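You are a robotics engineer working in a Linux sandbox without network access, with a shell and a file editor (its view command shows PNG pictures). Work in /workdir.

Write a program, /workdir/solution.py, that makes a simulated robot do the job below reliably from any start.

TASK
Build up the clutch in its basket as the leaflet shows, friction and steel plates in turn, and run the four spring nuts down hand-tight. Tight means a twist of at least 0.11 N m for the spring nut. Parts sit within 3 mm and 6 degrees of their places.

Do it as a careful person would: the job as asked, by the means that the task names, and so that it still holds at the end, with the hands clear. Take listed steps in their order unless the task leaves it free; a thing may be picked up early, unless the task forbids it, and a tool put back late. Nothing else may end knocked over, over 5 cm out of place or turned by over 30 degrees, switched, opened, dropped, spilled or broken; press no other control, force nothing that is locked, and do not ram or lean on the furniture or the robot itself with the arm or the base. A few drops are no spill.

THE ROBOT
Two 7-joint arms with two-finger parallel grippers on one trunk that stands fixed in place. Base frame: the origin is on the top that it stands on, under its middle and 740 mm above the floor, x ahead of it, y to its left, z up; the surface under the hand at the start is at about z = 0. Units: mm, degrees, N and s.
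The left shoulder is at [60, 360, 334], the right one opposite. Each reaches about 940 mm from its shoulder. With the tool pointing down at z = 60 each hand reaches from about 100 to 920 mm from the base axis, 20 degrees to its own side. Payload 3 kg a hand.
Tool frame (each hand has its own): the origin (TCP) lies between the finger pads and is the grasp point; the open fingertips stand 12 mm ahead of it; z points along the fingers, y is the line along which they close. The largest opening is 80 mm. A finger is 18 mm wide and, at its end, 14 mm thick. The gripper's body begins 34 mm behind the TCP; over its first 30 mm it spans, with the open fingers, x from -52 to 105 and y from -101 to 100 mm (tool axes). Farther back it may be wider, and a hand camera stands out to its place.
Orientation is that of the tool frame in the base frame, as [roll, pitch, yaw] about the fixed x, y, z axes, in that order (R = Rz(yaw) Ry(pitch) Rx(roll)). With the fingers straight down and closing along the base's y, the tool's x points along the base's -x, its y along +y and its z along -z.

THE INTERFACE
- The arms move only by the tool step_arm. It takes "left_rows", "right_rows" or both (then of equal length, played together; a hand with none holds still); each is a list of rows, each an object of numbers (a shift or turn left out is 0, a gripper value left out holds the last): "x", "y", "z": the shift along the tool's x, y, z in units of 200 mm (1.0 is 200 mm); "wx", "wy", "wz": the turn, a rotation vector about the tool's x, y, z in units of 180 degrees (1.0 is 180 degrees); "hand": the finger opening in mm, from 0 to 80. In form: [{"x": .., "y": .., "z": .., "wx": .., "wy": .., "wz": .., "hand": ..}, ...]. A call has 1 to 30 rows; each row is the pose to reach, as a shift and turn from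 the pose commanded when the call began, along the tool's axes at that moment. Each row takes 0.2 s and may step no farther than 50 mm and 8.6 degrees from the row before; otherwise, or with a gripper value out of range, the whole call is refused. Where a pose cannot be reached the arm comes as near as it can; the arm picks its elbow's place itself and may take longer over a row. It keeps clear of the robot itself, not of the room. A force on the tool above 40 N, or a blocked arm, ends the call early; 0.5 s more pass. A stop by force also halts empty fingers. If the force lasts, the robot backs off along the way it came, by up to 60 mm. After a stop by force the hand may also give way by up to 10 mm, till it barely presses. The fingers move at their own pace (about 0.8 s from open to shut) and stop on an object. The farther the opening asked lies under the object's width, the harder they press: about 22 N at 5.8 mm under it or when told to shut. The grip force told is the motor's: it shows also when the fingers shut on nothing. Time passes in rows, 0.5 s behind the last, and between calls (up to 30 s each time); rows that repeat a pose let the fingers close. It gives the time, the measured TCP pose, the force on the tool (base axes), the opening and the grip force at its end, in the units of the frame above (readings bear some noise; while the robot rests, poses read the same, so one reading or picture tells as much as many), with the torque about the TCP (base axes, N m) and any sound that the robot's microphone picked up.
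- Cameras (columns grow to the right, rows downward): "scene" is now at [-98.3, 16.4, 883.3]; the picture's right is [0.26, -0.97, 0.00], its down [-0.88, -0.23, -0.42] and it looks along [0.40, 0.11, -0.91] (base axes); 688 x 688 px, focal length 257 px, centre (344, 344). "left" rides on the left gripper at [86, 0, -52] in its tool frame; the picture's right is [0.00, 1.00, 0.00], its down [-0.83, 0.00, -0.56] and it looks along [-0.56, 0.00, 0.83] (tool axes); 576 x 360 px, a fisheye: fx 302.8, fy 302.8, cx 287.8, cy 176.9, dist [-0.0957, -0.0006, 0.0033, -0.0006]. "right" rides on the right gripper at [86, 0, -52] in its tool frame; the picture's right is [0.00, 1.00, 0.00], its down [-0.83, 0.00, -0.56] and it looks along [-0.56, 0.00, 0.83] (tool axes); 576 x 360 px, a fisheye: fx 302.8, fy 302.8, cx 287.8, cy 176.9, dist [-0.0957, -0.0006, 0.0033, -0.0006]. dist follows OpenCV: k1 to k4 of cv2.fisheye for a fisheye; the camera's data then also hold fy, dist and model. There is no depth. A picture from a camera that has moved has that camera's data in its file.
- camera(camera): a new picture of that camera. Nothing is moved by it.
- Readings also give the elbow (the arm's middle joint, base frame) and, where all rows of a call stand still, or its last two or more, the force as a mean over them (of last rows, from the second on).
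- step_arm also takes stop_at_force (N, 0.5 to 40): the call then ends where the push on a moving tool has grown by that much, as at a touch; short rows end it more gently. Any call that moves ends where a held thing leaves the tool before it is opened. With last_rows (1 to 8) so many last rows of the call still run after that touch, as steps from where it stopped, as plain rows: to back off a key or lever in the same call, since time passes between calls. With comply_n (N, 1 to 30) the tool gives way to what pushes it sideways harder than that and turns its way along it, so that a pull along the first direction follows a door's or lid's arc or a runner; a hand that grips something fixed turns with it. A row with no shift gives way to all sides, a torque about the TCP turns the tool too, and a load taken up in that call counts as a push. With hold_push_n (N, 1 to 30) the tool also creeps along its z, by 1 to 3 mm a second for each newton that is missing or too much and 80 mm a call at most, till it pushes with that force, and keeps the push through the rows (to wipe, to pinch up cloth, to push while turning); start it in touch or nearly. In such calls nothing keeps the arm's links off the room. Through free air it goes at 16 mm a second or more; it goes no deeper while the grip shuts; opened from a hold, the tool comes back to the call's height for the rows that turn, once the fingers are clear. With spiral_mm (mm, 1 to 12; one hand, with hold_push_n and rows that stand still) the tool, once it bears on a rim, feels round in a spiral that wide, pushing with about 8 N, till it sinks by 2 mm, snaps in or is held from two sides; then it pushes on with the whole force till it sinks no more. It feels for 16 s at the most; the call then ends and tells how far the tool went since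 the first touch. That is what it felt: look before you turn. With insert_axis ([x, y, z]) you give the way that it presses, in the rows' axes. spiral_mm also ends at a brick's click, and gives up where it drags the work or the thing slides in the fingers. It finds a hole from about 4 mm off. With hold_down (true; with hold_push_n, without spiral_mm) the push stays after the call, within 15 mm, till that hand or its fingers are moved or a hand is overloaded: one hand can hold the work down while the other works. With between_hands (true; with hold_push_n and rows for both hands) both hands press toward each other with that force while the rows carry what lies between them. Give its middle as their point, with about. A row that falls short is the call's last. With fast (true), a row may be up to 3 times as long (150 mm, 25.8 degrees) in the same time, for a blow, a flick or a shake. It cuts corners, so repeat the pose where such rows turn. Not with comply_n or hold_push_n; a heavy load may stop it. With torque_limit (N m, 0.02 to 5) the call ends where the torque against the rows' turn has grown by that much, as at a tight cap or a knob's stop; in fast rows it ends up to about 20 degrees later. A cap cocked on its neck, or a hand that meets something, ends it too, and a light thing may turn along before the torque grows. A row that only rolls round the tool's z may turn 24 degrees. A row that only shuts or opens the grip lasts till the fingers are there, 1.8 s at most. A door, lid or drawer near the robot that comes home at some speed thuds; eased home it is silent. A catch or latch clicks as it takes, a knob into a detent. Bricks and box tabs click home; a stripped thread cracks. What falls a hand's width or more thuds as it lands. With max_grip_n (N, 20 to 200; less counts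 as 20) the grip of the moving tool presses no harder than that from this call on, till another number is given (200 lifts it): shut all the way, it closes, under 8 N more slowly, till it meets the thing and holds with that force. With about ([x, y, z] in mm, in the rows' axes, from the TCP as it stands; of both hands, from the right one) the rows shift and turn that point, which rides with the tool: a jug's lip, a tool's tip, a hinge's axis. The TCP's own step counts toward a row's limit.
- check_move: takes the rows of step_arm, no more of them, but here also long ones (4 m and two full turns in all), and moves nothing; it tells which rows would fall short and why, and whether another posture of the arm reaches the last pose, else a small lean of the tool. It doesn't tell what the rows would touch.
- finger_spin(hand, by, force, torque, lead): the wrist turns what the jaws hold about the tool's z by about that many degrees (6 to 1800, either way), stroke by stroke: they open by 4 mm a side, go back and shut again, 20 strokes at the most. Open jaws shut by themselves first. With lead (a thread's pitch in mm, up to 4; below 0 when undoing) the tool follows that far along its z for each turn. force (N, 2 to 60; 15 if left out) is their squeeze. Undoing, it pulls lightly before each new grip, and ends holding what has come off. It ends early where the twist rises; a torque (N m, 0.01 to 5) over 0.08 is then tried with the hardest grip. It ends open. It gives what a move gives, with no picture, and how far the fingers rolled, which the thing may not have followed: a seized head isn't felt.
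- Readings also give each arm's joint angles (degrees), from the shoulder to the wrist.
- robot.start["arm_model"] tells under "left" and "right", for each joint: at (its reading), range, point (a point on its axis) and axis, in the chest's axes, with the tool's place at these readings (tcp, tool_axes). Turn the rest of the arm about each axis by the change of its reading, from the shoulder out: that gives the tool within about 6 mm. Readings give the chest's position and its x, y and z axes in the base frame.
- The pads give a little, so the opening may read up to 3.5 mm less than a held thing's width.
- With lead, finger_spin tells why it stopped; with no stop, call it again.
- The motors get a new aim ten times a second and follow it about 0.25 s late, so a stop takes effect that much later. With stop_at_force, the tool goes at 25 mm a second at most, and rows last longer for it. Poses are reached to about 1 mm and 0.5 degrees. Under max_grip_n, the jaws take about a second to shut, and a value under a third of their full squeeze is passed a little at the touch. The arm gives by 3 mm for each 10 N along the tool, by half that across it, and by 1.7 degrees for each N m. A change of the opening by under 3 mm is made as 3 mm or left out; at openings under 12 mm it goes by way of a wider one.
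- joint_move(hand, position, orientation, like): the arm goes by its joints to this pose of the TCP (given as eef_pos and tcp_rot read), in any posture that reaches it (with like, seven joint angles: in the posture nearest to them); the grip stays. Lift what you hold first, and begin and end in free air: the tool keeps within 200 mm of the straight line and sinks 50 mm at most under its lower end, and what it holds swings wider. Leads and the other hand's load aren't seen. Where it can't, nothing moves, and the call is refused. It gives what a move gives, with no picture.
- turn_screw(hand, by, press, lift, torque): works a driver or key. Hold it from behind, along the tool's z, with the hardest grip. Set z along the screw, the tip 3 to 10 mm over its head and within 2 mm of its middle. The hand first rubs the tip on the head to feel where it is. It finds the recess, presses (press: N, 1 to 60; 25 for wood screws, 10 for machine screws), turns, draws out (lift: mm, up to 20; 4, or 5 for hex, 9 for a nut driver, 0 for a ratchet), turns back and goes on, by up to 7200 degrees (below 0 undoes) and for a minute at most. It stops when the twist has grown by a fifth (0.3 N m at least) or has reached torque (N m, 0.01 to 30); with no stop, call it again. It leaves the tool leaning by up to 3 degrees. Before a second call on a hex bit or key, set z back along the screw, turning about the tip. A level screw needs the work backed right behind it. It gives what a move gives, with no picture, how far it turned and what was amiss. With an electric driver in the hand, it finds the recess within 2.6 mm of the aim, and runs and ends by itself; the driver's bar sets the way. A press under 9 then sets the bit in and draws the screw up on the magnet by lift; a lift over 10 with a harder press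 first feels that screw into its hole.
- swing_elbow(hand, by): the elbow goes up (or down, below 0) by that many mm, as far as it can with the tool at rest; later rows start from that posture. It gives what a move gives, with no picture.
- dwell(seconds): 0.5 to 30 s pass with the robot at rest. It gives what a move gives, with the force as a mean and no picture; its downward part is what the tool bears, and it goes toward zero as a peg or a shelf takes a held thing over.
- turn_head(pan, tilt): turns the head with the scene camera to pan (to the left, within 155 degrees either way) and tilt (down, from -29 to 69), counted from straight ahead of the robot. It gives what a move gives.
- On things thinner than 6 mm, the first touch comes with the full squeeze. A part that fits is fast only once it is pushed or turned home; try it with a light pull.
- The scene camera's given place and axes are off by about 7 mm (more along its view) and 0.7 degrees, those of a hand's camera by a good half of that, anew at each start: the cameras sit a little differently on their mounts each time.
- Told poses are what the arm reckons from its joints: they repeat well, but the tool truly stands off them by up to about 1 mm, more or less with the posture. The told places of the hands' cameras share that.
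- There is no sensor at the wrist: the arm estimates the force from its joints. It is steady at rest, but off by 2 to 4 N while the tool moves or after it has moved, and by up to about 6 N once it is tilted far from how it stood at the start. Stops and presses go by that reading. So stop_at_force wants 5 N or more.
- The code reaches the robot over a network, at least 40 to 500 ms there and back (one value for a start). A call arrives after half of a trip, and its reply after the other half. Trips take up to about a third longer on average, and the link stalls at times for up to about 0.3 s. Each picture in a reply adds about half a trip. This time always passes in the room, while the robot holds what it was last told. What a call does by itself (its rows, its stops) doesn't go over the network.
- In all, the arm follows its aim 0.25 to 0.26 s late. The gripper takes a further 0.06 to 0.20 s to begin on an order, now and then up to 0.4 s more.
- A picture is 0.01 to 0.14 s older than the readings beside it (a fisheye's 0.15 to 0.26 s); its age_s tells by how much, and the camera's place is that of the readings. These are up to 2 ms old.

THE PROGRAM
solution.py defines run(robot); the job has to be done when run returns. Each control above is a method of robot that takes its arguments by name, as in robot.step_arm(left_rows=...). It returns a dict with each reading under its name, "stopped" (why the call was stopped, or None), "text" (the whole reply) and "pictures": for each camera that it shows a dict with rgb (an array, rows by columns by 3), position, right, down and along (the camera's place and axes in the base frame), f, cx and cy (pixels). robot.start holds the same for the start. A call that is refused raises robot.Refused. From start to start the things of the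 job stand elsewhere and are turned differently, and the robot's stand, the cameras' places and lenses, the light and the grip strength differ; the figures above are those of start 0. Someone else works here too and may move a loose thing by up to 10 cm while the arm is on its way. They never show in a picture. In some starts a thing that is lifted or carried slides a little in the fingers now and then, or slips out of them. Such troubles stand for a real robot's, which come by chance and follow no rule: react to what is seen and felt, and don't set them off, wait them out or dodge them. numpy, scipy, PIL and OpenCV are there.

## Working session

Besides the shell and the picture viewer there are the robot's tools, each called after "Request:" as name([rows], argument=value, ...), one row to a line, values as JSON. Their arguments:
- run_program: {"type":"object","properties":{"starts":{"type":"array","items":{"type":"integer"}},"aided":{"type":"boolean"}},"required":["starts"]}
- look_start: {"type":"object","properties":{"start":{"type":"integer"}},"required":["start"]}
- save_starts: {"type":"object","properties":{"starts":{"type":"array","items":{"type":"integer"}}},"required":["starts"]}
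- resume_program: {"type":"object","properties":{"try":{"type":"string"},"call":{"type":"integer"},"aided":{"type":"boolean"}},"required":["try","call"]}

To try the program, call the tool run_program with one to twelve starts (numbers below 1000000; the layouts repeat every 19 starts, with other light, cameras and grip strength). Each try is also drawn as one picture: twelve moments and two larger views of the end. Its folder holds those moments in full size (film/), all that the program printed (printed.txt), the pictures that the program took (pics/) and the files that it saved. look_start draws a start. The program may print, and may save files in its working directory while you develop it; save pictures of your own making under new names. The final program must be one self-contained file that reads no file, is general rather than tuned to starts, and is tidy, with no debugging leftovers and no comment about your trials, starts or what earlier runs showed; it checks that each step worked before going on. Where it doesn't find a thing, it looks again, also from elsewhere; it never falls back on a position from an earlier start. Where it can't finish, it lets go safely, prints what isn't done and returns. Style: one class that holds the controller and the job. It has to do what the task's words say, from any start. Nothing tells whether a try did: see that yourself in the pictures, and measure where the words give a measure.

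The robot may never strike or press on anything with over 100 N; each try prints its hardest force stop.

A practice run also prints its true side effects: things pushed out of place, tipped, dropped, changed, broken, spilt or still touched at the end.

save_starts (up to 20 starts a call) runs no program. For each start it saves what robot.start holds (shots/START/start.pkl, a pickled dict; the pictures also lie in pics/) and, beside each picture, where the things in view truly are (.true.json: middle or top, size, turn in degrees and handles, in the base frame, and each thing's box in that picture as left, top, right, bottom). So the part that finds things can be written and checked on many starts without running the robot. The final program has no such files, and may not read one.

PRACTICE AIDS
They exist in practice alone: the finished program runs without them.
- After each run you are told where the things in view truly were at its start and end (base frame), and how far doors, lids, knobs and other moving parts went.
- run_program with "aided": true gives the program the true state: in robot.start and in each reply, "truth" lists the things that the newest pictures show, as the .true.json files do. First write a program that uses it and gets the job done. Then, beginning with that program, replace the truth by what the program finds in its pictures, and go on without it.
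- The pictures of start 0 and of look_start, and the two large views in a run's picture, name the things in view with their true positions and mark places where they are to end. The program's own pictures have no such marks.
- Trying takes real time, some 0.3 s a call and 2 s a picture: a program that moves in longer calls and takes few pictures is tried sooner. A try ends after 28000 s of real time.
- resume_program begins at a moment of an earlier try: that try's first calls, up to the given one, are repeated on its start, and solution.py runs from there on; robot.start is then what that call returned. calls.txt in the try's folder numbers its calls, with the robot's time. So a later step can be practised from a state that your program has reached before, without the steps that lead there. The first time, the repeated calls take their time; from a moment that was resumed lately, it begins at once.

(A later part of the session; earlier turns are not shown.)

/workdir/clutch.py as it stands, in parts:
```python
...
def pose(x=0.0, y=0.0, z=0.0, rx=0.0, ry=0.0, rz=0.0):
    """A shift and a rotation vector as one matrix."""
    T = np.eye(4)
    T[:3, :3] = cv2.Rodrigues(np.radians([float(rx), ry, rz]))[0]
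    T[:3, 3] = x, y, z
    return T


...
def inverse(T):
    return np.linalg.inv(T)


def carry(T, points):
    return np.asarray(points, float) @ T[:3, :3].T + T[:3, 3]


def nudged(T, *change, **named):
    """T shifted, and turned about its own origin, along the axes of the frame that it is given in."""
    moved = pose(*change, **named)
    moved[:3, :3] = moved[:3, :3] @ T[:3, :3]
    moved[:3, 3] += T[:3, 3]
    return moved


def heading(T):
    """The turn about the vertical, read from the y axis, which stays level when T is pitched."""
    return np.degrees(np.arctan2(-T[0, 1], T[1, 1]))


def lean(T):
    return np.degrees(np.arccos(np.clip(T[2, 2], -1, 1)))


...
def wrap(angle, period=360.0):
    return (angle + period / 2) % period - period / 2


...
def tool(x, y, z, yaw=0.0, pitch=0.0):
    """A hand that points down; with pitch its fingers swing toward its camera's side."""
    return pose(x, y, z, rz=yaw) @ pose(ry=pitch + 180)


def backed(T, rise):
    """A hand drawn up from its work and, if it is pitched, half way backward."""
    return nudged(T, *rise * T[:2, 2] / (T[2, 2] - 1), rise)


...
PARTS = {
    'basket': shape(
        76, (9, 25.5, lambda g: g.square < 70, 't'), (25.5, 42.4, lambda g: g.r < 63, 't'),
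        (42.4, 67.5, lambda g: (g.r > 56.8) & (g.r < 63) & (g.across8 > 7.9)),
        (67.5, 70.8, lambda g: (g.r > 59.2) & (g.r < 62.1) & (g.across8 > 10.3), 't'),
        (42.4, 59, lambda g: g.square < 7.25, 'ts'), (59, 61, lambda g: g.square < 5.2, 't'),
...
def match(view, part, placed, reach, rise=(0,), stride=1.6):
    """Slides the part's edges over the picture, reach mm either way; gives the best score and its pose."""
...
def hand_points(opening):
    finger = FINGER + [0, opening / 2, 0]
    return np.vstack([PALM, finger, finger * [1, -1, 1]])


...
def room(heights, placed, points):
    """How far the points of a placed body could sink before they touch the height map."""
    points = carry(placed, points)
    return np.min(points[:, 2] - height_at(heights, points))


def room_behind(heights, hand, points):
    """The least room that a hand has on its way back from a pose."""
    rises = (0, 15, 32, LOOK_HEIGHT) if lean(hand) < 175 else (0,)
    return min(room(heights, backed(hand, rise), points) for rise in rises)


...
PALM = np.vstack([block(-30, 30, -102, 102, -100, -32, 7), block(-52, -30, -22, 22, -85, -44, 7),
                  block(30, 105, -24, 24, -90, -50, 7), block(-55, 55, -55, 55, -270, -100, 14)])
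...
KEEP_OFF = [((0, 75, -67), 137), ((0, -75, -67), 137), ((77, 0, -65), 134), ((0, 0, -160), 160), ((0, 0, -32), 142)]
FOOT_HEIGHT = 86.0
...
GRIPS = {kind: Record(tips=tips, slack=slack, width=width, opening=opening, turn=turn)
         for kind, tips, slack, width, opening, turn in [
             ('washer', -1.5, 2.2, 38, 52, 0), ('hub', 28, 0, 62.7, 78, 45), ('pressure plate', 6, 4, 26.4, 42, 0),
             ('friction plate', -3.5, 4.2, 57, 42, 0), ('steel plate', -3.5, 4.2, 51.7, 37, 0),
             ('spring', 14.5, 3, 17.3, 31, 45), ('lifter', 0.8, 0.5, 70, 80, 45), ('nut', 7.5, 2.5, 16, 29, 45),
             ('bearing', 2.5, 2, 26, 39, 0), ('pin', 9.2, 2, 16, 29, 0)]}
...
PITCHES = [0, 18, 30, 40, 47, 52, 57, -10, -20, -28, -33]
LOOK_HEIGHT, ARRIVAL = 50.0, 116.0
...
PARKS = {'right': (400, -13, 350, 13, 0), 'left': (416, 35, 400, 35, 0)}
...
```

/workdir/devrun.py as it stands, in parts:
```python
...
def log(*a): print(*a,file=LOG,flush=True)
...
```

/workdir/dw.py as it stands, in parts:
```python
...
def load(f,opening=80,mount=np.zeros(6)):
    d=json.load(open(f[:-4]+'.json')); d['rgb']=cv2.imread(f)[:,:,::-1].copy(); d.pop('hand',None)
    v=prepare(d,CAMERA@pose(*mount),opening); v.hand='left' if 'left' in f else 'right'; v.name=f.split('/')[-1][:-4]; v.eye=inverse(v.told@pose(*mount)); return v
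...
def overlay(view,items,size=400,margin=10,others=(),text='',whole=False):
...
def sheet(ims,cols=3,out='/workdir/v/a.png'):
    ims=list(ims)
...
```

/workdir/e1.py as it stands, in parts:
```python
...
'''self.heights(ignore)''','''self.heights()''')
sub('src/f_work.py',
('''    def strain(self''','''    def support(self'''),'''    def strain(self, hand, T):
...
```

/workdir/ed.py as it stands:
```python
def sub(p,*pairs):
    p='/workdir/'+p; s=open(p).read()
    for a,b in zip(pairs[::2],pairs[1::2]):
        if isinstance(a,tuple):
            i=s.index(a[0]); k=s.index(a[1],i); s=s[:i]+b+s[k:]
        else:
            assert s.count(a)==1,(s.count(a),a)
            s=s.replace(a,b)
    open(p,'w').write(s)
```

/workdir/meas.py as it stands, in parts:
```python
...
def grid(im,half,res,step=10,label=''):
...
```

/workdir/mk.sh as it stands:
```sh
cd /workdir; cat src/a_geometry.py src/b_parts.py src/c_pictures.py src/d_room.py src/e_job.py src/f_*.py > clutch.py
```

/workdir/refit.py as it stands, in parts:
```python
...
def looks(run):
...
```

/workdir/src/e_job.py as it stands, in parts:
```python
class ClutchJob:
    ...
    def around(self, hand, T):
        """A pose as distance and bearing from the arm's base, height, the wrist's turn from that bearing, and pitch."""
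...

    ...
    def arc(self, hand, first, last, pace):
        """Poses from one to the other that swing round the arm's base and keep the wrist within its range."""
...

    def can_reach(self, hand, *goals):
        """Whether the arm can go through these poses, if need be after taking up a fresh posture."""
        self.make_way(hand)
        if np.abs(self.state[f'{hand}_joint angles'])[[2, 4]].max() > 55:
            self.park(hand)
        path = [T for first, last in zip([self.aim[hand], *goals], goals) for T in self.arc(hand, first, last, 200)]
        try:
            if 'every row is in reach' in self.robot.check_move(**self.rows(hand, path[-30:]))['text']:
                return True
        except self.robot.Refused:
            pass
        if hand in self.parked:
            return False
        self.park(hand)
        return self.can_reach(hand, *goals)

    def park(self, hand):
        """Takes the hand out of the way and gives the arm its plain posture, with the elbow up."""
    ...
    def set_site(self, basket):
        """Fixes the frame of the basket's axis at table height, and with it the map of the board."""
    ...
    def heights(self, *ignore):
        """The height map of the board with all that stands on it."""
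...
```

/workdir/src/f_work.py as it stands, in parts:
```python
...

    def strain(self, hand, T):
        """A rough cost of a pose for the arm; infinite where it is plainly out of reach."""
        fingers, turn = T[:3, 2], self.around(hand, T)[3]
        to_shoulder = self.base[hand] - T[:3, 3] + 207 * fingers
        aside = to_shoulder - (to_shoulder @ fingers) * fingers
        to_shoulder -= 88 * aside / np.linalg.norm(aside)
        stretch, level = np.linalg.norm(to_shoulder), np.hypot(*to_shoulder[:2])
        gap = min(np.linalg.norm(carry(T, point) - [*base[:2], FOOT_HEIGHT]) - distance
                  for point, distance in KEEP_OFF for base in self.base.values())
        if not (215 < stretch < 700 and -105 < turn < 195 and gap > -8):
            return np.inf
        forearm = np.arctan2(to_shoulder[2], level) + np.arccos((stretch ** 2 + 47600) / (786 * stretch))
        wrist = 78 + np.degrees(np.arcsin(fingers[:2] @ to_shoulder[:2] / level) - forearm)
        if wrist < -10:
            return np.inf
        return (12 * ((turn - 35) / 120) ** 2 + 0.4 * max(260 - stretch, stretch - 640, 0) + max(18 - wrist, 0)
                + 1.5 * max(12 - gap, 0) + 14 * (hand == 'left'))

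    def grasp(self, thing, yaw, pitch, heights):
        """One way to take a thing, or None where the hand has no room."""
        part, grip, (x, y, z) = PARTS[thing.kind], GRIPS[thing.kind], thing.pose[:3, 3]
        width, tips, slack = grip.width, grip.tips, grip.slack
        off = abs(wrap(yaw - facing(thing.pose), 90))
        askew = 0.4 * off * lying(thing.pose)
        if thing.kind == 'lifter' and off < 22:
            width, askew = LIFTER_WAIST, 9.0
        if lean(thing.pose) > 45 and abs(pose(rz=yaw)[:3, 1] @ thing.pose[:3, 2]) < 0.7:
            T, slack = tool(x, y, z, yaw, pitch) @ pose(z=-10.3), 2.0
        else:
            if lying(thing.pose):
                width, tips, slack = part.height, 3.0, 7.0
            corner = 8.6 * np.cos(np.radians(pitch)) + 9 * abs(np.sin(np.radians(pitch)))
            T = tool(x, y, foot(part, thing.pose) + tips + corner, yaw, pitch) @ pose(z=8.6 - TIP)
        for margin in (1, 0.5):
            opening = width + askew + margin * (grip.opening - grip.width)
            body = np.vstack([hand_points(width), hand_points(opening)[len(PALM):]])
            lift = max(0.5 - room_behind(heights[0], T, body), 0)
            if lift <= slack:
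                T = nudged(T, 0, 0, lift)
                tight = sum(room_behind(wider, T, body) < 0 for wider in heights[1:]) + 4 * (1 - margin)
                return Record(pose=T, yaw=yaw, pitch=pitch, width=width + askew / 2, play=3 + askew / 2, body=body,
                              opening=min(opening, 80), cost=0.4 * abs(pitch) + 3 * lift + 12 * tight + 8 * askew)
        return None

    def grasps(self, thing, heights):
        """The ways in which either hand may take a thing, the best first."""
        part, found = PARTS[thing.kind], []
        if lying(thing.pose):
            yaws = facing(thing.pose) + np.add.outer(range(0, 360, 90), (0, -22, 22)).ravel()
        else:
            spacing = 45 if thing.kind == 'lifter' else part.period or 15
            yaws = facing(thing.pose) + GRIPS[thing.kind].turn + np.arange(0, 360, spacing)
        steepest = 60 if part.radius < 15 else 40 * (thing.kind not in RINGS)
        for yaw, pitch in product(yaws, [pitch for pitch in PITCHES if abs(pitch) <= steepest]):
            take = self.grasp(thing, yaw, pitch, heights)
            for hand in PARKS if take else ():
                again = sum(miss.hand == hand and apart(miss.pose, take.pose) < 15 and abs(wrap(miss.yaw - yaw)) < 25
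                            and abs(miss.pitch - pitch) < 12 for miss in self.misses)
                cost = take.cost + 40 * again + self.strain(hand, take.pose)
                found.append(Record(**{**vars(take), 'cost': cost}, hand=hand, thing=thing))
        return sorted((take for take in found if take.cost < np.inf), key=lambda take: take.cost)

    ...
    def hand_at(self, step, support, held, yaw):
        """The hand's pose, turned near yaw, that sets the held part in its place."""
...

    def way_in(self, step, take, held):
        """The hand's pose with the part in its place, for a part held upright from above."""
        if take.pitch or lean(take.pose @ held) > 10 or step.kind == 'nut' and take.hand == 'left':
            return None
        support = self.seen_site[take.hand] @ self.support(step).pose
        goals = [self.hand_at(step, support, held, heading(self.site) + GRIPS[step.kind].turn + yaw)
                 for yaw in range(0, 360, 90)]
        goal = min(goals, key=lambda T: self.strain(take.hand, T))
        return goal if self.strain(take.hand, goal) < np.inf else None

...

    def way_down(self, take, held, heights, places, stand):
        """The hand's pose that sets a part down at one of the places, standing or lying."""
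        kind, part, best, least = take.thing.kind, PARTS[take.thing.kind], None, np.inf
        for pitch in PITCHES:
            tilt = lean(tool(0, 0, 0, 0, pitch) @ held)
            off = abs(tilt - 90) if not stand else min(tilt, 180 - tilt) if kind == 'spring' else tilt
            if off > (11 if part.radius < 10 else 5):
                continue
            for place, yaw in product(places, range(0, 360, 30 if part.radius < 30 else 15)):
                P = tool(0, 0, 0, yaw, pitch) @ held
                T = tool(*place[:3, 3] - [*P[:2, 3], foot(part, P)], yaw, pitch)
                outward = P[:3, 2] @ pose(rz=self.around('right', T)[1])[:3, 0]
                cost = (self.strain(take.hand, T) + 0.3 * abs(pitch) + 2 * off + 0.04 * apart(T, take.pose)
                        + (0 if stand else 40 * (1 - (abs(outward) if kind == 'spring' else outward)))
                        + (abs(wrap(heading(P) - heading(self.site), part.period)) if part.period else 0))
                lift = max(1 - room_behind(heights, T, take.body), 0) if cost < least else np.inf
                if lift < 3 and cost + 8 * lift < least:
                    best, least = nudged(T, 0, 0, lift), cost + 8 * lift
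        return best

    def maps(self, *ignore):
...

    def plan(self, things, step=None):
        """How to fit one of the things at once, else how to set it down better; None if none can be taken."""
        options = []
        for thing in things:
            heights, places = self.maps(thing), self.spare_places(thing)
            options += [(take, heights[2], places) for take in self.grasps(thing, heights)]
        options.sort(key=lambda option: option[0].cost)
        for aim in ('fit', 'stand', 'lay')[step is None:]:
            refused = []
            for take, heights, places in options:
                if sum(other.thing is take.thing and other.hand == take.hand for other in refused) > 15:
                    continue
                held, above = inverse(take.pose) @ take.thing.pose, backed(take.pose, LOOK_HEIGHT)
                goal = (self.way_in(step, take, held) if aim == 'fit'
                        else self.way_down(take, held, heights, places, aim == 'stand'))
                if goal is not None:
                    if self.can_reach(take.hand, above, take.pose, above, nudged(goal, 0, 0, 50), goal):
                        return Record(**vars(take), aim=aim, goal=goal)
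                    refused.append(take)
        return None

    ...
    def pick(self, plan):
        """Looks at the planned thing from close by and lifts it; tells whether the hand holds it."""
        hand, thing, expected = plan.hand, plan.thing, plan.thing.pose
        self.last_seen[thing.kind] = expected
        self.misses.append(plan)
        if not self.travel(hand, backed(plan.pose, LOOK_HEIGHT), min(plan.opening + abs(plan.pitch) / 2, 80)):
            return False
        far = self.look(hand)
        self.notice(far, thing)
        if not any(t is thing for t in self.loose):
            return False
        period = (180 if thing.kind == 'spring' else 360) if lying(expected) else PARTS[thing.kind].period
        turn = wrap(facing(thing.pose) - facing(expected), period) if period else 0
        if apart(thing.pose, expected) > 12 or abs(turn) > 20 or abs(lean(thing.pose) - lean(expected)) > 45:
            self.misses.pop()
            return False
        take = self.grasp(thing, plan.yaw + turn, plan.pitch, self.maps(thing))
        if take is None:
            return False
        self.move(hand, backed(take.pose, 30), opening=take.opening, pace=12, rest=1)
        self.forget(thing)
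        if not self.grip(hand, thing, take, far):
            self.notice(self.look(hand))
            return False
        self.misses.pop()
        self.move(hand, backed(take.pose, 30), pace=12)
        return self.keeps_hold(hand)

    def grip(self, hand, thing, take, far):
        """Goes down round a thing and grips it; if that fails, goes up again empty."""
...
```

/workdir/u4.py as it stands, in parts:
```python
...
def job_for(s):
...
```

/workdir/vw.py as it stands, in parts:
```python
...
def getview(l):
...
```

```bash
cd /workdir; cat > z8.py <<'P'
import pickle,numpy as np
from clutch import *
from scipy.optimize import least_squares
np.set_printoptions(precision=1,suppress=True,linewidth=200)
D=pickle.load(open('runs/043_start6/grid.pkl','rb')); b=np.array([60,-360.1])
rows=[]
for hand,bear,pitch,off,T,txt in D:
    r=np.linalg.norm(T[:2,3]-b)
    if r<150 and 'body' in txt and not (pitch<0 and hand=='right' and abs(off)<50) and not (hand=='left' and r>140 and pitch>0):
        rows.append((hand,bear,pitch,off,nudged(T,*(2*pose(rz=bear)[:2,0]))))
def model(x):
    return [((x[0],s*x[1],x[2]),x[3]) for s in(1,-1)]+[((x[4],0,x[5]),x[6]),((0,0,-160),160),((0,0,-32),x[7])]
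def res(x):
    c=np.r_[b+x[8:10],x[10]]
    return np.array([min(np.linalg.norm(carry(T,p)-c)-d for p,d in model(x)) for *_,T in rows])
x0=np.array([0,75,-67,137,77,-65,134,142,0,0,86.])
print('old',np.std(res(x0)),np.abs(res(x0)).max())
for fix in (0,1):
  w=np.array([.03]*8+[.03+10*fix]*2+[.03])
  s=least_squares(lambda x:np.r_[res(x),(x-x0)*w],x0,loss='soft_l1'); print(s.x,np.std(res(s.x)),np.abs(res(s.x)).max())
  print([(r[:4],round(e)) for r,e in zip(rows,res(s.x)) if abs(e)>3.5])
P
python3 z8.py; cat z4.py | head -40
```

```text
old 6.752429985751416 18.191469207631087
[ -0.9  54.8  -1.9 384.1  41.8 -48.6 334.9 369.6   4.7   6.3 394.3] 0.587079923217423 1.6545938864470031
[]
[ -1.7  55.9  -4.3 179.7  64.3 -68.7 146.6 183.9  -0.    0.3 169.4] 1.5534834084626268 3.816769428766321
[(('right', 41, 57, -20), 4), (('right', 41, 57, 20), 4), (('right', 10, -33, -50), -4)]
from u4 import *
import collections
rng=np.random.default_rng(1); 
for kind in sys.argv[2].split(','):
  cnt=collections.Counter()
  for n in range(int(sys.argv[1])):
    s=int(rng.integers(19)); j=job_for(s); j.set_site(pose(232 if s in(7,18) else 282,130,35.2)); j.make_way=lambda h:None; j.can_reach=lambda *a:True
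    i=[k for k,st in enumerate(STEPS) if st.kind==kind][0]
    for st in STEPS[:i]: j.fitted.append(Record(kind=st.kind,pose=j.seat(st,j.support(st).pose)))
    left={st.kind for st in STEPS[i:]}
    for nm,p,y,t in [a for a in TR[s] if a[0] in left and a[0]!=kind]: j.loose.append(Record(kind=nm,pose=pose(*p,rz=y)))
    own=[a for a in TR[s] if a[0]==kind]
    if not own: continue
    _,p,yaw,_=own[0]; H=j.heights(); part=PARTS[kind]
    for _ in range(500):
        r,a=70+part.radius*rng.uniform(0.9,1)+rng.uniform(0,30),rng.uniform(0,6.3); r/=max(abs(np.cos(a)),abs(np.sin(a))); x,y=j.site[0,3]+r*np.cos(a),130+r*np.sin(a)
        h=height_at(H,np.vstack([circle(x,y,q) for q in np.linspace(0,part.radius+1,12)]))
        if h.max()<10 and (h.min()==h.max() or part.radius>30) and np.hypot(x-60,abs(y)-360)>95+part.radius: break
    else: continue
    th=Record(kind=kind,pose=pose(x,y,h.max()+part.height/2,rz=yaw+rng.uniform(-30,30)*(n%2))); j.loose.append(th); out=[]; P0=th.pose
    for k in range(6):
        p=j.plan([th],STEPS[i]) or j.plan_clearing([th])
        if p is None: out.append('NONE'); break
        out.append('%s%s%s/%d'%('' if p.thing is th else 'clear:',p.hand[0],p.aim[0],p.pitch))
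        if p.aim=='fit': break
        P=p.goal@inverse(p.pose)@p.thing.pose
        p.thing.pose=pose(*P[:2,3],height_at(j.floor,circle(*P[:2,3],PARTS[p.thing.kind].radius)).max()+PARTS[p.thing.kind].height/2,rz=heading(P))
    cnt[len(out) if out[-1][1]=='f' else 'fail']+=1
    if out[-1][1]!='f' or len(out)>3: print(s,kind,(P0[:2,3]-j.site[:2,3]).round(),'facing %.0f'%facing(P0),out[:3],flush=True)
  print(kind,cnt,flush=True)
```

```bash
cd /workdir; cat >> z8.py <<'P'
def res2(x):
    M=KEEP_OFF[:2]+[((77,0,-65),x[4])]+KEEP_OFF[3:]+[((x[0],s*x[1],x[2]),x[3]) for s in (1,-1)]
    return np.array([min(np.linalg.norm(carry(T,p)-np.r_[b,86])-d for p,d in M) for *_,T in rows])
for x0 in ([25,75,-45,137,134],[30,50,-30,140,134],[10,60,-10,130,134]):
    x0=np.array(x0,float); s=least_squares(lambda x:np.r_[res2(x),(x-x0)*.03],x0,loss='soft_l1'); print(s.x,np.std(res2(s.x)),np.abs(res2(s.x)).max())
    print([(r[:4],round(e)) for r,e in zip(rows,res2(s.x)) if abs(e)>3.5])
P
python3 z8.py | tail -6; grep -ah "gone view" runs/0{25,27,3[0-9],40,42}_*/log.txt | wc -l
```

```text
[ 27.8  60.    1.6  93.7 131.2] 2.6832269362980408 8.1271267241288
[(('right', 41, 47, -35), 4), (('right', 41, 47, 35), 4), (('right', 41, 52, -20), 4), (('right', 41, 52, 20), 4), (('right', 41, 57, -20), 4), (('right', 41, 57, 20), 4), (('right', 41, 67, 0), -8), (('right', 41, -33, -50), -5), (('right', 75, 47, 35), 4), (('right', 75, 52, -20), 4), (('right', 75, 67, 0), -8), (('right', 10, 62, -50), -4), (('right', 10, 62, -35), -5), (('right', 10, 67, -35), -4), (('right', 10, 67, 0), -8), (('right', 10, -33, -50), -8), (('left', 41, 67, -35), -4), (('left', 41, 67, 0), -8), (('left', 41, -28, -20), 7), (('left', 41, -28, 0), 4), (('left', 41, -28, 20), 7), (('left', 75, 67, 0), -8), (('left',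 75, -28, -20), 7), (('left', 75, -28, 0), 4), (('left', 75, -28, 50), -6)]
[ 27.3  59.8   1.3  94.3 131.2] 2.6833243865579264 8.1271267241288
[(('right', 41, 47, -35), 4), (('right', 41, 47, 35), 4), (('right', 41, 52, -20), 4), (('right', 41, 52, 20), 4), (('right', 41, 57, -20), 4), (('right', 41, 57, 20), 4), (('right', 41, 67, 0), -8), (('right', 41, -33, -50), -5), (('right', 75, 47, 35), 4), (('right', 75, 52, -20), 4), (('right', 75, 67, 0), -8), (('right', 10, 62, -50), -4), (('right', 10, 62, -35), -5), (('right', 10, 67, -35), -4), (('right', 10, 67, 0), -8), (('right', 10, -33, -50), -8), (('left', 41, 67, -35), -4), (('left', 41, 67, 0), -8), (('left', 41, -28, -20), 7), (('left', 41, -28, 0), 4), (('left', 41, -28, 20), 7), (('left', 75, 67, 0), -8), (('left', 75, -28, -20), 7), (('left', 75, -28, 0), 4), (('left', 75, -28, 50), -6)]
[  4.4  51.2  -9.5 120.5 131.2] 2.6839666971112526 8.1271267241288
[(('right', 41, 47, -35), 4), (('right', 41, 47, 35), 4), (('right', 41, 52, -20), 4), (('right', 41, 52, 20), 4), (('right', 41, 57, -20), 4), (('right', 41, 57, 20), 4), (('right', 41, 67, 0), -8), (('right', 41, -33, -50), -5), (('right', 75, 47, 35), 4), (('right', 75, 52, -20), 4), (('right', 75, 67, 0), -8), (('right', 10, 62, -50), -4), (('right', 10, 62, -35), -5), (('right', 10, 67, -35), -4), (('right', 10, 67, 0), -8), (('right', 10, -33, -50), -8), (('left', 41, 67, -35), -4), (('left', 41, 67, 0), -8), (('left', 41, -28, -20), 7), (('left', 41, -28, 0), 4), (('left', 41, -28, 20), 7), (('left', 75, 67, 0), -8), (('left', 75, -28, -20), 7), (('left', 75, -28, 0), 4), (('left', 75, -28, 50), -6)]
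58
```

```bash
cd /workdir; python3 - <<'P'
from ed import sub
sub('src/f_work.py',
'''    def grasp(self, thing, yaw, pitch, heights):
        """One way to take a thing, or None where the hand has no room."""
''','''    def grasp(self, thing, heights, yaw, pitch, aside):
        """One way to take a thing, or None where the hand has no room.

        With aside the hand stands that far off the thing, and one finger rakes it in as they shut.
        """
''',
("        for margin in (1, 0.5):\n","    def grasps("),
'''        for margin in (1, 0.5):
            opening = width + askew + margin * (grip.opening - grip.width) + 2 * abs(aside)
            body = np.vstack([hand_points(width), hand_points(opening)[len(PALM):]])
            lift = max(0.5 - room_behind(heights[0], T @ pose(y=aside), body), 0)
            if lift <= slack:
                held, T = inverse(nudged(T, 0, 0, lift)) @ thing.pose, nudged(T @ pose(y=aside), 0, 0, lift)
                tight = sum(room_behind(wider, T, body) < 0 for wider in heights[1:]) + 4 * (1 - margin)
                return Record(pose=T, held=held, yaw=yaw, pitch=pitch, aside=aside, body=body, opening=min(opening, 80),
                              width=width + askew / 2, play=3 + askew / 2,
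                              cost=0.4 * abs(pitch) + 3 * lift + 12 * tight + 8 * askew + 2 * abs(aside))
        return None

''',
'''        for yaw, pitch in product(yaws, [pitch for pitch in PITCHES if abs(pitch) <= steepest]):
            take = self.grasp(thing, yaw, pitch, heights)
''','''        cramped = part.radius < 10 and min(self.around(hand, thing.pose)[0] for hand in PARKS) < 135
        for yaw, pitch, aside in product(yaws, PITCHES, (0, -18, 18) if cramped else (0,)):
            take = self.grasp(thing, heights, yaw, pitch, aside) if abs(pitch) <= steepest else None
''',
'''    def way_in(self, step, take, held):''','''    def way_in(self, step, take):''',
"lean(take.pose @ held) > 10","lean(take.pose @ take.held) > 10",
"goals = [self.hand_at(step, support, held, heading(self.site) + GRIPS","goals = [self.hand_at(step, support, take.held, heading(self.site) + GRIPS",
"def way_down(self, take, held, heights, places, stand):","def way_down(self, take, heights, places, stand):",
"tilt = lean(tool(0, 0, 0, 0, pitch) @ held)","tilt = lean(tool(0, 0, 0, 0, pitch) @ take.held)",
"P = tool(0, 0, 0, yaw, pitch) @ held\n","P = tool(0, 0, 0, yaw, pitch) @ take.held\n",
("                held, above = inverse(take.pose)","                        return Record(**vars(take), aim"),
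'''                goal = self.way_in(step, take) if aim == 'fit' else self.way_down(take, heights, places, aim == 'stand')
                if goal is not None:
                    above = backed(take.pose, LOOK_HEIGHT)
                    if self.can_reach(take.hand, [above, take.pose, above, nudged(goal, 0, 0, 50), goal], take.opening):
''',
"take = self.grasp(thing, plan.yaw + turn, plan.pitch, self.maps(thing))","take = self.grasp(thing, self.maps(thing), plan.yaw + turn, plan.pitch, plan.aside)")
sub('src/e_job.py',
"def can_reach(self, hand, *goals):","def can_reach(self, hand, goals, opening):",
"**self.rows(hand, path[-30:]))['text']","**self.rows(hand, path[-30:], opening))['text']",
"return self.can_reach(hand, *goals)","return self.can_reach(hand, goals, opening)")
P
sh mk.sh
cat > probe8.py <<'P'
from devrun import *
import re
def hook(j):
    j.park('left'); j.park('right'); b=j.base['right']; j.set_site(pose(282,130,35))
    for x,y in ((150.2,-281.1),(145,-287),(162,-310),(110,-262),(172,-345)):
        t=Record(kind='nut',pose=pose(x,y,7.5)); j.loose=[t]; out=[]
        G=j.grasps(t,j.maps(t))
        for g in [g for g in G if g.hand=='right'][:26]:
            above=backed(g.pose,LOOK_HEIGHT); path=j.arc(g.hand,j.aim[g.hand],above,200)+[g.pose]
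            r=j.robot.r.check_move(**j.rows(g.hand,path,g.opening))
            txt=' '.join(str(v) for k,v in r.items() if 'fall short' in k)
            gap=min(np.linalg.norm(carry(g.pose, p) - [*b[:2], FOOT_HEIGHT]) - d for p,d in KEEP_OFF)
            fin=min(np.linalg.norm(carry(g.pose, (0,s*(g.opening/2+15),-10)) - [*b[:2], FOOT_HEIGHT]) for s in (1,-1))
            out.append('%d/%d/%d c%d g%d f%d %s'%(wrap(g.yaw),g.pitch,g.aside,g.cost,gap,fin,('X'+re.findall(r'short by (\d+)',txt)[0]) if txt else 'OK'))
        log('GRID',x,y,'r %.0f'%np.hypot(x-60,y+360),len(G),' | '.join(out))
P
```

```text
(no output)
```

Request:
run_program(starts=[6])

```text
start 6: the program ran to its end; ended at 36 s after 89 calls; force stops 0; side effects: none; picture: runs/044_start6/film.png
truly, at the start (base frame, mm): thrust washer middle [340.0, 5.0, 18.0], turned -90.0 degrees; clutch hub middle [233.0, 312.0, 39.0], turned 89.0 degrees; friction plate middle [460.0, 450.0, 18.0], turned -90.0 degrees; steel plate middle [460.0, -30.0, 17.0], turned -90.0 degrees; friction plate middle [460.0, 290.0, 18.0], turned -90.0 degrees; steel plate middle [460.0, -190.0, 17.0], turned -90.0 degrees; friction plate middle [460.0, 130.0, 18.0], turned -90.0 degrees; pressure plate middle [262.0, 510.0, 17.0], turned -35.0 degrees; lifter plate middle [260.0, -5.0, 14.0], turned -90.0 degrees; clutch spring middle [259.0, -241.0, 21.0], turned 167.0 degrees; clutch spring middle [296.0, -289.0, 21.0], turned 102.0 degrees; clutch spring middle [131.0, -189.0, 12.0], turned -143.0 degrees; clutch spring middle [201.0, -203.0, 21.0], turned 161.0 degrees; release bearing middle [359.0, -68.0, 14.0], turned -27.0 degrees; push pin middle [338.0, -169.0, 18.0], turned -1.0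 degrees; spring nut middle [181.0, -88.0, 8.0], turned 90.0 degrees
truly, at the end (base frame, mm): thrust washer middle [340.0, 5.0, 18.0], turned -90.0 degrees; clutch hub middle [233.0, 312.0, 39.0], turned 89.0 degrees; friction plate middle [460.0, 450.0, 18.0], turned -90.0 degrees; steel plate middle [460.0, -30.0, 17.0], turned -90.0 degrees; friction plate middle [460.0, 290.0, 18.0], turned -90.0 degrees; steel plate middle [460.0, -190.0, 17.0], turned -90.0 degrees; friction plate middle [460.0, 130.0, 18.0], turned -90.0 degrees; pressure plate middle [262.0, 510.0, 17.0], turned -35.0 degrees; lifter plate middle [260.0, -5.0, 14.0], turned -90.0 degrees; clutch spring middle [259.0, -241.0, 21.0], turned 167.0 degrees; clutch spring middle [296.0, -289.0, 21.0], turned 102.0 degrees; clutch spring middle [131.0, -189.0, 12.0], turned -143.0 degrees; clutch spring middle [201.0, -203.0, 21.0], turned 161.0 degrees; release bearing middle [359.0, -68.0, 14.0], turned -27.0 degrees; push pin middle [338.0, -169.0, 18.0], turned -1.0 degrees; spring nut middle [161.0, -112.0, 8.0], turned -161.0 degrees
fitted 0 calls 4 t 10 cpu 10 mem 216
```

```bash
cd /workdir; grep -a "GRID\|Trace\|Error" runs/044_start6/log.txt
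```

```text
GRID 150.2 -281.1 r 120 74 75/57/0 c35 g3 f130 X34 | 90/57/0 c41 g1 f123 X9 | 45/52/0 c47 g-2 f143 X7 | 60/52/0 c49 g-2 f136 X14 | 75/52/0 c49 g-3 f129 X38 | 30/52/0 c49 g-2 f140 X10 | 15/52/0 c53 g-2 f132 X21 | 90/52/0 c55 g-4 f122 X14 | 0/52/0 c60 g-3 f125 X52 | 90/57/-18 c72 g7 f122 X50 | 60/52/-18 c74 g3 f136 OK | 60/57/18 c75 g1 f140 OK | 15/52/18 c76 g5 f132 X19 | 0/52/18 c78 g8 f125 X41 | 30/52/18 c79 g2 f140 OK | 45/52/-18 c79 g0 f143 X5 | 75/57/18 c83 g-4 f125 X36 | 45/52/18 c84 g-1 f146 X7 | 75/52/-18 c84 g6 f129 X31 | 90/52/-18 c84 g2 f121 X54 | 60/47/-18 c88 g-4 f135 X22 | 30/52/-18 c88 g-4 f146 X12 | 60/52/18 c88 g-6 f139 X21 | 0/47/18 c88 g1 f125 X44 | 15/47/18 c89 g-2 f132 X20 | 30/47/18 c93 g-6 f139 X26
GRID 145 -287 r 112 30 75/57/0 c46 g-4 f123 X50 | 90/57/0 c55 g-6 f116 X24 | 90/57/-18 c85 g0 f115 X9 | 75/52/-18 c86 g0 f122 X49 | 60/57/18 c86 g-6 f133 X19 | 60/52/-18 c88 g-3 f129 X27 | 15/52/18 c90 g-2 f126 X35 | 0/52/18 c91 g0 f119 X57 | 30/52/18 c93 g-5 f133 X21 | 45/52/-18 c93 g-7 f136 X22 | 90/52/-18 c97 g-3 f114 X14 | 75/47/-18 c97 g-7 f121 X55 | 0/47/18 c102 g-5 f118 X6
GRID 162 -310 r 114 40 -15/57/0 c52 g-3 f121 X56 | 60/52/-18 c83 g0 f123 X45 | 45/52/-18 c85 g-2 f130 X23 | 0/52/18 c88 g0 f127 X29 | -15/52/18 c89 g2 f120 X51 | 0/57/-18 c89 g-7 f128 X25 | 15/52/18 c90 g-3 f134 X16 | 30/52/-18 c90 g-5 f137 X17 | 75/52/-18 c92 g-2 f116 X10 | 60/47/-18 c95 g-6 f123 X50 | 30/52/18 c95 g-7 f141 X21 | -15/47/18 c99 g-4 f119 X56 | 75/47/-18 c99 g-6 f116 X14
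GRID 110 -262 r 110 27 75/57/0 c47 g-3 f132 X9 | 60/57/0 c47 g-3 f136 X7 | 45/57/0 c49 g-4 f130 X27 | 30/57/0 c53 g-5 f122 X52 | 90/57/-18 c72 g2 f125 X36 | 90/57/0 c72 g-5 f125 X37 | 30/57/18 c76 g3 f122 X47 | 75/57/-18 c76 g0 f132 X19 | 45/57/18 c77 g1 f130 X27 | 60/57/18 c81 g-1 f136 X5 | 60/57/-18 c82 g-3 f139 X7 | 15/57/18 c85 g0 f115 X9 | 75/57/18 c86 g-5 f139 X11 | 90/52/-18 c86 g-4 f124 X39 | 45/57/-18 c90 g-7 f133 X21 | 75/52/-18 c90 g-7 f131 X24 | 30/52/18 c90 g-3 f121 X52 | 45/52/18 c91 g-5 f128 X30 | 15/52/18 c97 g-3 f114 X14
GRID 172 -345 r 113 36 15/57/0 c42 g0 f137 OK | 0/57/0 c43 g0 f137 OK | 30/57/-18 c69 g5 f130 X26 | -15/57/18 c72 g5 f130 X18 | 15/57/-18 c73 g2 f137 OK | 0/57/18 c75 g2 f137 OK | 30/52/-18 c82 g-2 f129 X29 | -15/52/18 c85 g-2 f129 X21 | 15/52/-18 c86 g-5 f136 X14 | 0/52/18 c88 g-5 f136 X15 | 45/47/-18 c95 g-5 f121 X54 | 60/52/-18 c100 g-6 f114 X12 | 0/57/-18 c104 g-1 f143 OK | 45/52/-18 c104 g0 f122 X51
```

```bash
cd /workdir; python3 - <<'P'
from ed import sub
sub('src/f_work.py',
"def strain(self, hand, T):","def strain(self, hand, T, opening=20):",
"""                  for point, distance in KEEP_OFF for base in self.base.values())
        if not (215 < stretch < 700 and -105 < turn < 195 and gap > -8):""",
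"""                  for point, distance in KEEP_OFF + [((0, side * (opening / 2 + 15), -10), 136) for side in (-1, 1)]
                  for base in self.base.values())
        if not (215 < stretch < 700 and -105 < turn < 195 and gap > -6):""",
"+ 1.5 * max(12 - gap, 0) + 14","+ 1.5 * max(12 - gap, 0) + 12 * max(1 - gap, 0) + 14",
"cost = take.cost + 40 * again + self.strain(hand, take.pose)","cost = take.cost + 40 * again + self.strain(hand, take.pose, take.opening)")
P
sh mk.sh; cat > z9.py <<'P'
from u4 import *
j=job_for(6); j.set_site(pose(282,130,35)); b=j.base['right']
def gap(g): return min(np.linalg.norm(carry(g.pose, p) - [*b[:2], FOOT_HEIGHT]) - d for p,d in KEEP_OFF+[((0,s*(g.opening/2+15),-10),136) for s in (1,-1)])
for kind in ('nut','spring'):
  for bear in (0,20,40,60,80,100):
    row=[]
    for r in (108,112,116,120,124):
        t=Record(kind=kind,pose=pose(*(b[:2]+r*pose(rz=bear)[:2,0]),PARTS[kind].height/2)); j.loose=[t]
        G=j.grasps(t,j.maps(t)); ok=[g for g in G if gap(g)>=0]
        row.append('%d:%s'%(r,'%d/%d#%d'%(ok[0].pitch,ok[0].aside,[g is ok[0] for g in G].index(True)) if ok else '-'))
    print(kind,bear,row,flush=True)
P
time python3 z9.py
```

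```text
nut 0 ['108:-', '112:-', '116:57/0#0', '120:57/0#0', '124:57/0#0']
nut 20 ['108:-', '112:-', '116:57/-18#0', '120:57/0#0', '124:57/0#0']
nut 40 ['108:-', '112:-', '116:-', '120:-33/0#0', '124:-28/0#0']
nut 60 ['108:-', '112:-', '116:57/0#0', '120:57/0#0', '124:57/0#0']
nut 80 ['108:-', '112:57/18#1', '116:57/0#0', '120:57/0#0', '124:57/0#0']
nut 100 ['108:-', '112:-', '116:-', '120:-', '124:57/-18#0']
spring 0 ['108:-', '112:57/0#0', '116:57/0#0', '120:57/0#0', '124:57/0#0']
spring 20 ['108:-', '112:57/-18#1', '116:57/0#0', '120:57/0#0', '124:57/0#0']
spring 40 ['108:-', '112:57/18#1', '116:57/0#0', '120:57/0#0', '124:57/0#0']
spring 60 ['108:-', '112:57/0#0', '116:57/0#0', '120:57/0#0', '124:57/0#0']
spring 80 ['108:-', '112:57/-18#1', '116:57/0#0', '120:57/0#0', '124:57/0#0']
spring 100 ['108:-', '112:-', '116:-', '120:-', '124:-']
real	1m52.818s
user	1m52.496s
sys	0m0.419s
```

```bash
cd /workdir; cat vw.py; sed -n 1,40p dw.py; grep -ah DROP runs/041_start2[0-9]/log.txt runs/041_start3*/log.txt | awk 'NR%4==1' | cut -c1-150
```

```text
from refit import looks
from dw import *
def getview(l):
    v=load(l['file'],l['width'],l['mount']); v.eye=l['eye']; v.name='%d%s'%(l['n'],l['hand'][0]); return v
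def crop(v,p,size=320,rad=32,items=()):
    c=project(v,carry(v.eye,p)); d=np.linalg.norm(carry(v.eye,p)); s=size/(2*rad*v.f/d)
    M=np.array([[-s,0,size/2+s*c[0]],[0,-s,size/2+s*c[1]]])
    im=cv2.warpAffine(v.rgb[:,:,::-1].astype(np.float32),M,(size,size),flags=cv2.INTER_CUBIC)
    im=np.clip(im/max(np.percentile(im,99),1)*255,0,255); im=np.ascontiguousarray((255*(im/255)**0.75).astype(np.uint8))
    for k,(part,T) in enumerate(items):
        for q in dots(v,part,T)@M[:,:2].T+M[:,2]: cv2.circle(im,tuple(np.rint(q*16).astype(int)),12,[(0,255,0),(255,255,0),(255,0,255)][k%3],-1,cv2.LINE_AA,4)
    cv2.putText(im,v.name+' d%d'%d,(4,14),0,0.45,(0,255,255),1); return im
def near(run,p,maxd=300,ns=None):
    out=[]
    for l in looks(run):
        q=carry(l['eye'],p)
        if (ns is None or l['n'] in ns) and np.linalg.norm(q)<maxd and q[2]>0.62*np.linalg.norm(q): out.append(getview(l))
    return out
"""offline helpers"""
import json,glob,pickle,re,ast,time,sys
try: from clutch import *
except ImportError: from core import *
np.set_printoptions(precision=2,suppress=True,linewidth=170)
MOUNTS=pickle.load(open('/workdir/mounts.pkl','rb'))
def load(f,opening=80,mount=np.zeros(6)):
    d=json.load(open(f[:-4]+'.json')); d['rgb']=cv2.imread(f)[:,:,::-1].copy(); d.pop('hand',None)
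    v=prepare(d,CAMERA@pose(*mount),opening); v.hand='left' if 'left' in f else 'right'; v.name=f.split('/')[-1][:-4]; v.eye=inverse(v.told@pose(*mount)); return v
def pics(s,c,cal=True): return [load(f,80,MOUNTS[s,c] if cal else np.zeros(6)) for f in sorted(glob.glob(f'/workdir/runs/014_start{s}/pics/*_{c}.png'))[1:]]
NAMES={'thrust washer':'washer','clutch hub':'hub','lifter plate':'lifter','clutch spring':'spring','release bearing':'bearing','push pin':'pin','spring nut':'nut'}
TR={}
for l in open('/workdir/all_truth.txt'):
    if l.startswith('START'): s=int(l.split()[1]); TR[s]=[]; continue
    m=re.match(r'\s+([a-z ]+) (\[.*?\]) (\[.*?\]) (\S+) (\d+)',l); TR[s].append((NAMES.get(m[1],m[1]),np.array(ast.literal_eval(m[2])),float(m[4]),int(m[5])))
def dots(view,part,placed,others=()):
    T=view.eye@placed; P,_=edges(part,inverse(T)[:3,3]); P=carry(T,P); return project(view,P[in_sight(view,P,[(o,view.eye@t) for o,t in others])])
def overlay(view,items,size=400,margin=10,others=(),text='',whole=False):
    U=[dots(view,p,T,others) for p,T in items]
    A=np.vstack(U) if sum(map(len,U)) and not whole else np.array([[0,0],[576,360.]]); lo,hi=A.min(0)-margin,A.max(0)+margin; c=(lo+hi)/2; s=size/max(hi-lo)
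    H=size*5//8 if whole else size
    M=np.array([[-s,0,size/2+s*c[0]],[0,-s,H/2+s*c[1]]])
    im=view.rgb[:,:,::-1].astype(np.float32); im=cv2.warpAffine(im,M,(size,H),flags=cv2.INTER_CUBIC)
    im=np.clip(im/np.percentile(im,99)*255,0,255); im=np.ascontiguousarray((255*(im/255)**0.75).astype(np.uint8))
    for k,u in enumerate(U):
        for p in u@M[:,:2].T+M[:,2]: cv2.circle(im,tuple(np.rint(p*16).astype(int)),6 if whole else 12,[(0,255,0),(255,255,0),(255,0,255)][k%3],-1,cv2.LINE_AA,4)
    cv2.putText(im,getattr(view,'name','')+' '+text,(4,14),0,0.45,(0,255,255),1)
    return im
def sheet(ims,cols=3,out='/workdir/v/a.png'):
    ims=list(ims)
    while len(ims)%cols: ims.append(ims[0]*0)
    cv2.imwrite(out,np.vstack([np.hstack(ims[i:i+cols]) for i in range(0,len(ims),cols)]))
DROP washer d=87 50 [([317.0, 18.0, 15.0], 88.0, 166)]
DROP hub d=24 68 [([279.0, 159.0, 101.0], 180.0, 0)]
DROP washer d=96 50 [([332.0, 37.0, 14.0], -87.0, 12)]
DROP hub d=33 69 [([289.0, 167.0, 101.0], -105.0, 0)]
DROP washer d=105 50 [([329.0, 41.0, 11.0], -90.0, 0)]
DROP hub d=42 68 [([268.0, 183.0, 101.0], 173.0, 0)]
DROP washer d=114 50 [([329.0, 38.0, 14.0], -90.0, 11)]
DROP hub d=51 68 [([284.0, 182.0, 101.0], 89.0, 0)]
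DROP washer d=15 50 [([290.0, 120.0, 56.0], -98.0, 38)]
DROP hub d=60 68 [([295.0, 268.0, 42.0], 97.0, 121)]
DROP washer d=24 50 [([282.0, 130.0, 45.0], -91.0, 0)]
DROP hub d=69 68 [([265.0, 228.0, 70.0], 84.0, 54)]
DROP washer d=33 51 [([252.0, 99.0, 45.0], -93.0, 0)]
DROP hub d=78 69 [([238.0, 226.0, 71.0], -92.0, 59)]
DROP washer d=42 50 [([301.0, 100.0, 45.0], 139.0, 180)]
DROP hub d=87 69 [([259.0, 235.0, 68.0], -89.0, 44)]
DROP washer d=51 50 [([281.0, 133.0, 56.0], 114.0, 38)]
DROP hub d=96 68 [([277.0, 231.0, 70.0], 66.0, 50)]
DROP washer d=60 50 [([317.0, 123.0, 45.0], 79.0, 180)]
DROP hub d=105 68 [([256.0, 243.0, 66.0], 95.0, 39)]
DROP washer d=69 50 [([363.0, 13.0, 15.0], -176.0, 13)]
DROP hub d=114 68 [([273.0, 246.0, 65.0], 17.0, 38)]
DROP washer d=78 50 [([305.0, -2.0, 11.0], 81.0, 180)]
DROP hub d=15 88 [([282.0, 130.0, 75.0], 91.0, 0)]
```

```bash
cd /workdir; cat > q0.py <<'P'
from vw import *
def cases(runs):
    out=[]
    for run in runs:
        L={l['n']:l for l in looks(run)}; D=[l for l in open(f'runs/{run}/log.txt',errors='ignore') if l.startswith('DROP')]
        for i in range(0,len(D)-3,4):
            m=[re.match(r'DROP ([a-z ]+?) d=(\S+) (\d+) (.*)',l) for l in D[i:i+4]]
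            tr=[t for x in m for t in ast.literal_eval(x[4])]
            out.append(Record(run=run,kind=m[0][1],looks=[L[int(x[3])] for x in m],truth=tr))
    return out
if __name__=='__main__':
    C=cases(['041_start%d'%s for s in (22,24,25,27,30)]); ims=[]
    for c in C:
        if (c.run[-2:],c.kind) in (('22','hub'),('24','washer'),('24','hub'),('25','hub'),('27','washer'),('30','hub')):
            for l in c.looks: v=getview(l); ims.append(overlay(v,[],400,whole=True,text=c.run[-2:]+c.kind))
    sheet(ims,4)
P
python3 q0.py; sed -n 1,25p refit.py | head -30
```

```text
"""bundle adjustment of apparent model dimensions against rounded truth"""
from dw import *
import scipy.linalg, os
NAMES['clutch basket']='basket'
def looks(run):
    f=open(f'runs/{run}/looks.pkl','rb'); L=[]
    while 1:
        try: L.append(pickle.load(f))
        except EOFError: break
    files={}
    for j in sorted(glob.glob(f'runs/{run}/pics/*.json')):
        d=json.load(open(j)); files[tuple(np.round(d['position'],1))]=j[:-5]+'.png'
    for l in L: l['file']=files[tuple(np.round(l['position'],1))]
    return L
def tpose(kind,c,yaw,tilt):
    T=pose(*c,rz=yaw)
    h=PARTS[kind].height/2
    if kind=='basket': T[2,3]=h
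    elif c[2]<39.5 and not tilt: T[2,3]=min((0,9,16),key=lambda l:abs(l+h-c[2]))+h
    elif kind=='hub': T[2,3]-=0.25
    return T
def dataset(runs):
    D=[]
    for s in (6,7,11,13,16,17):
        for c in ('left','right'):
```

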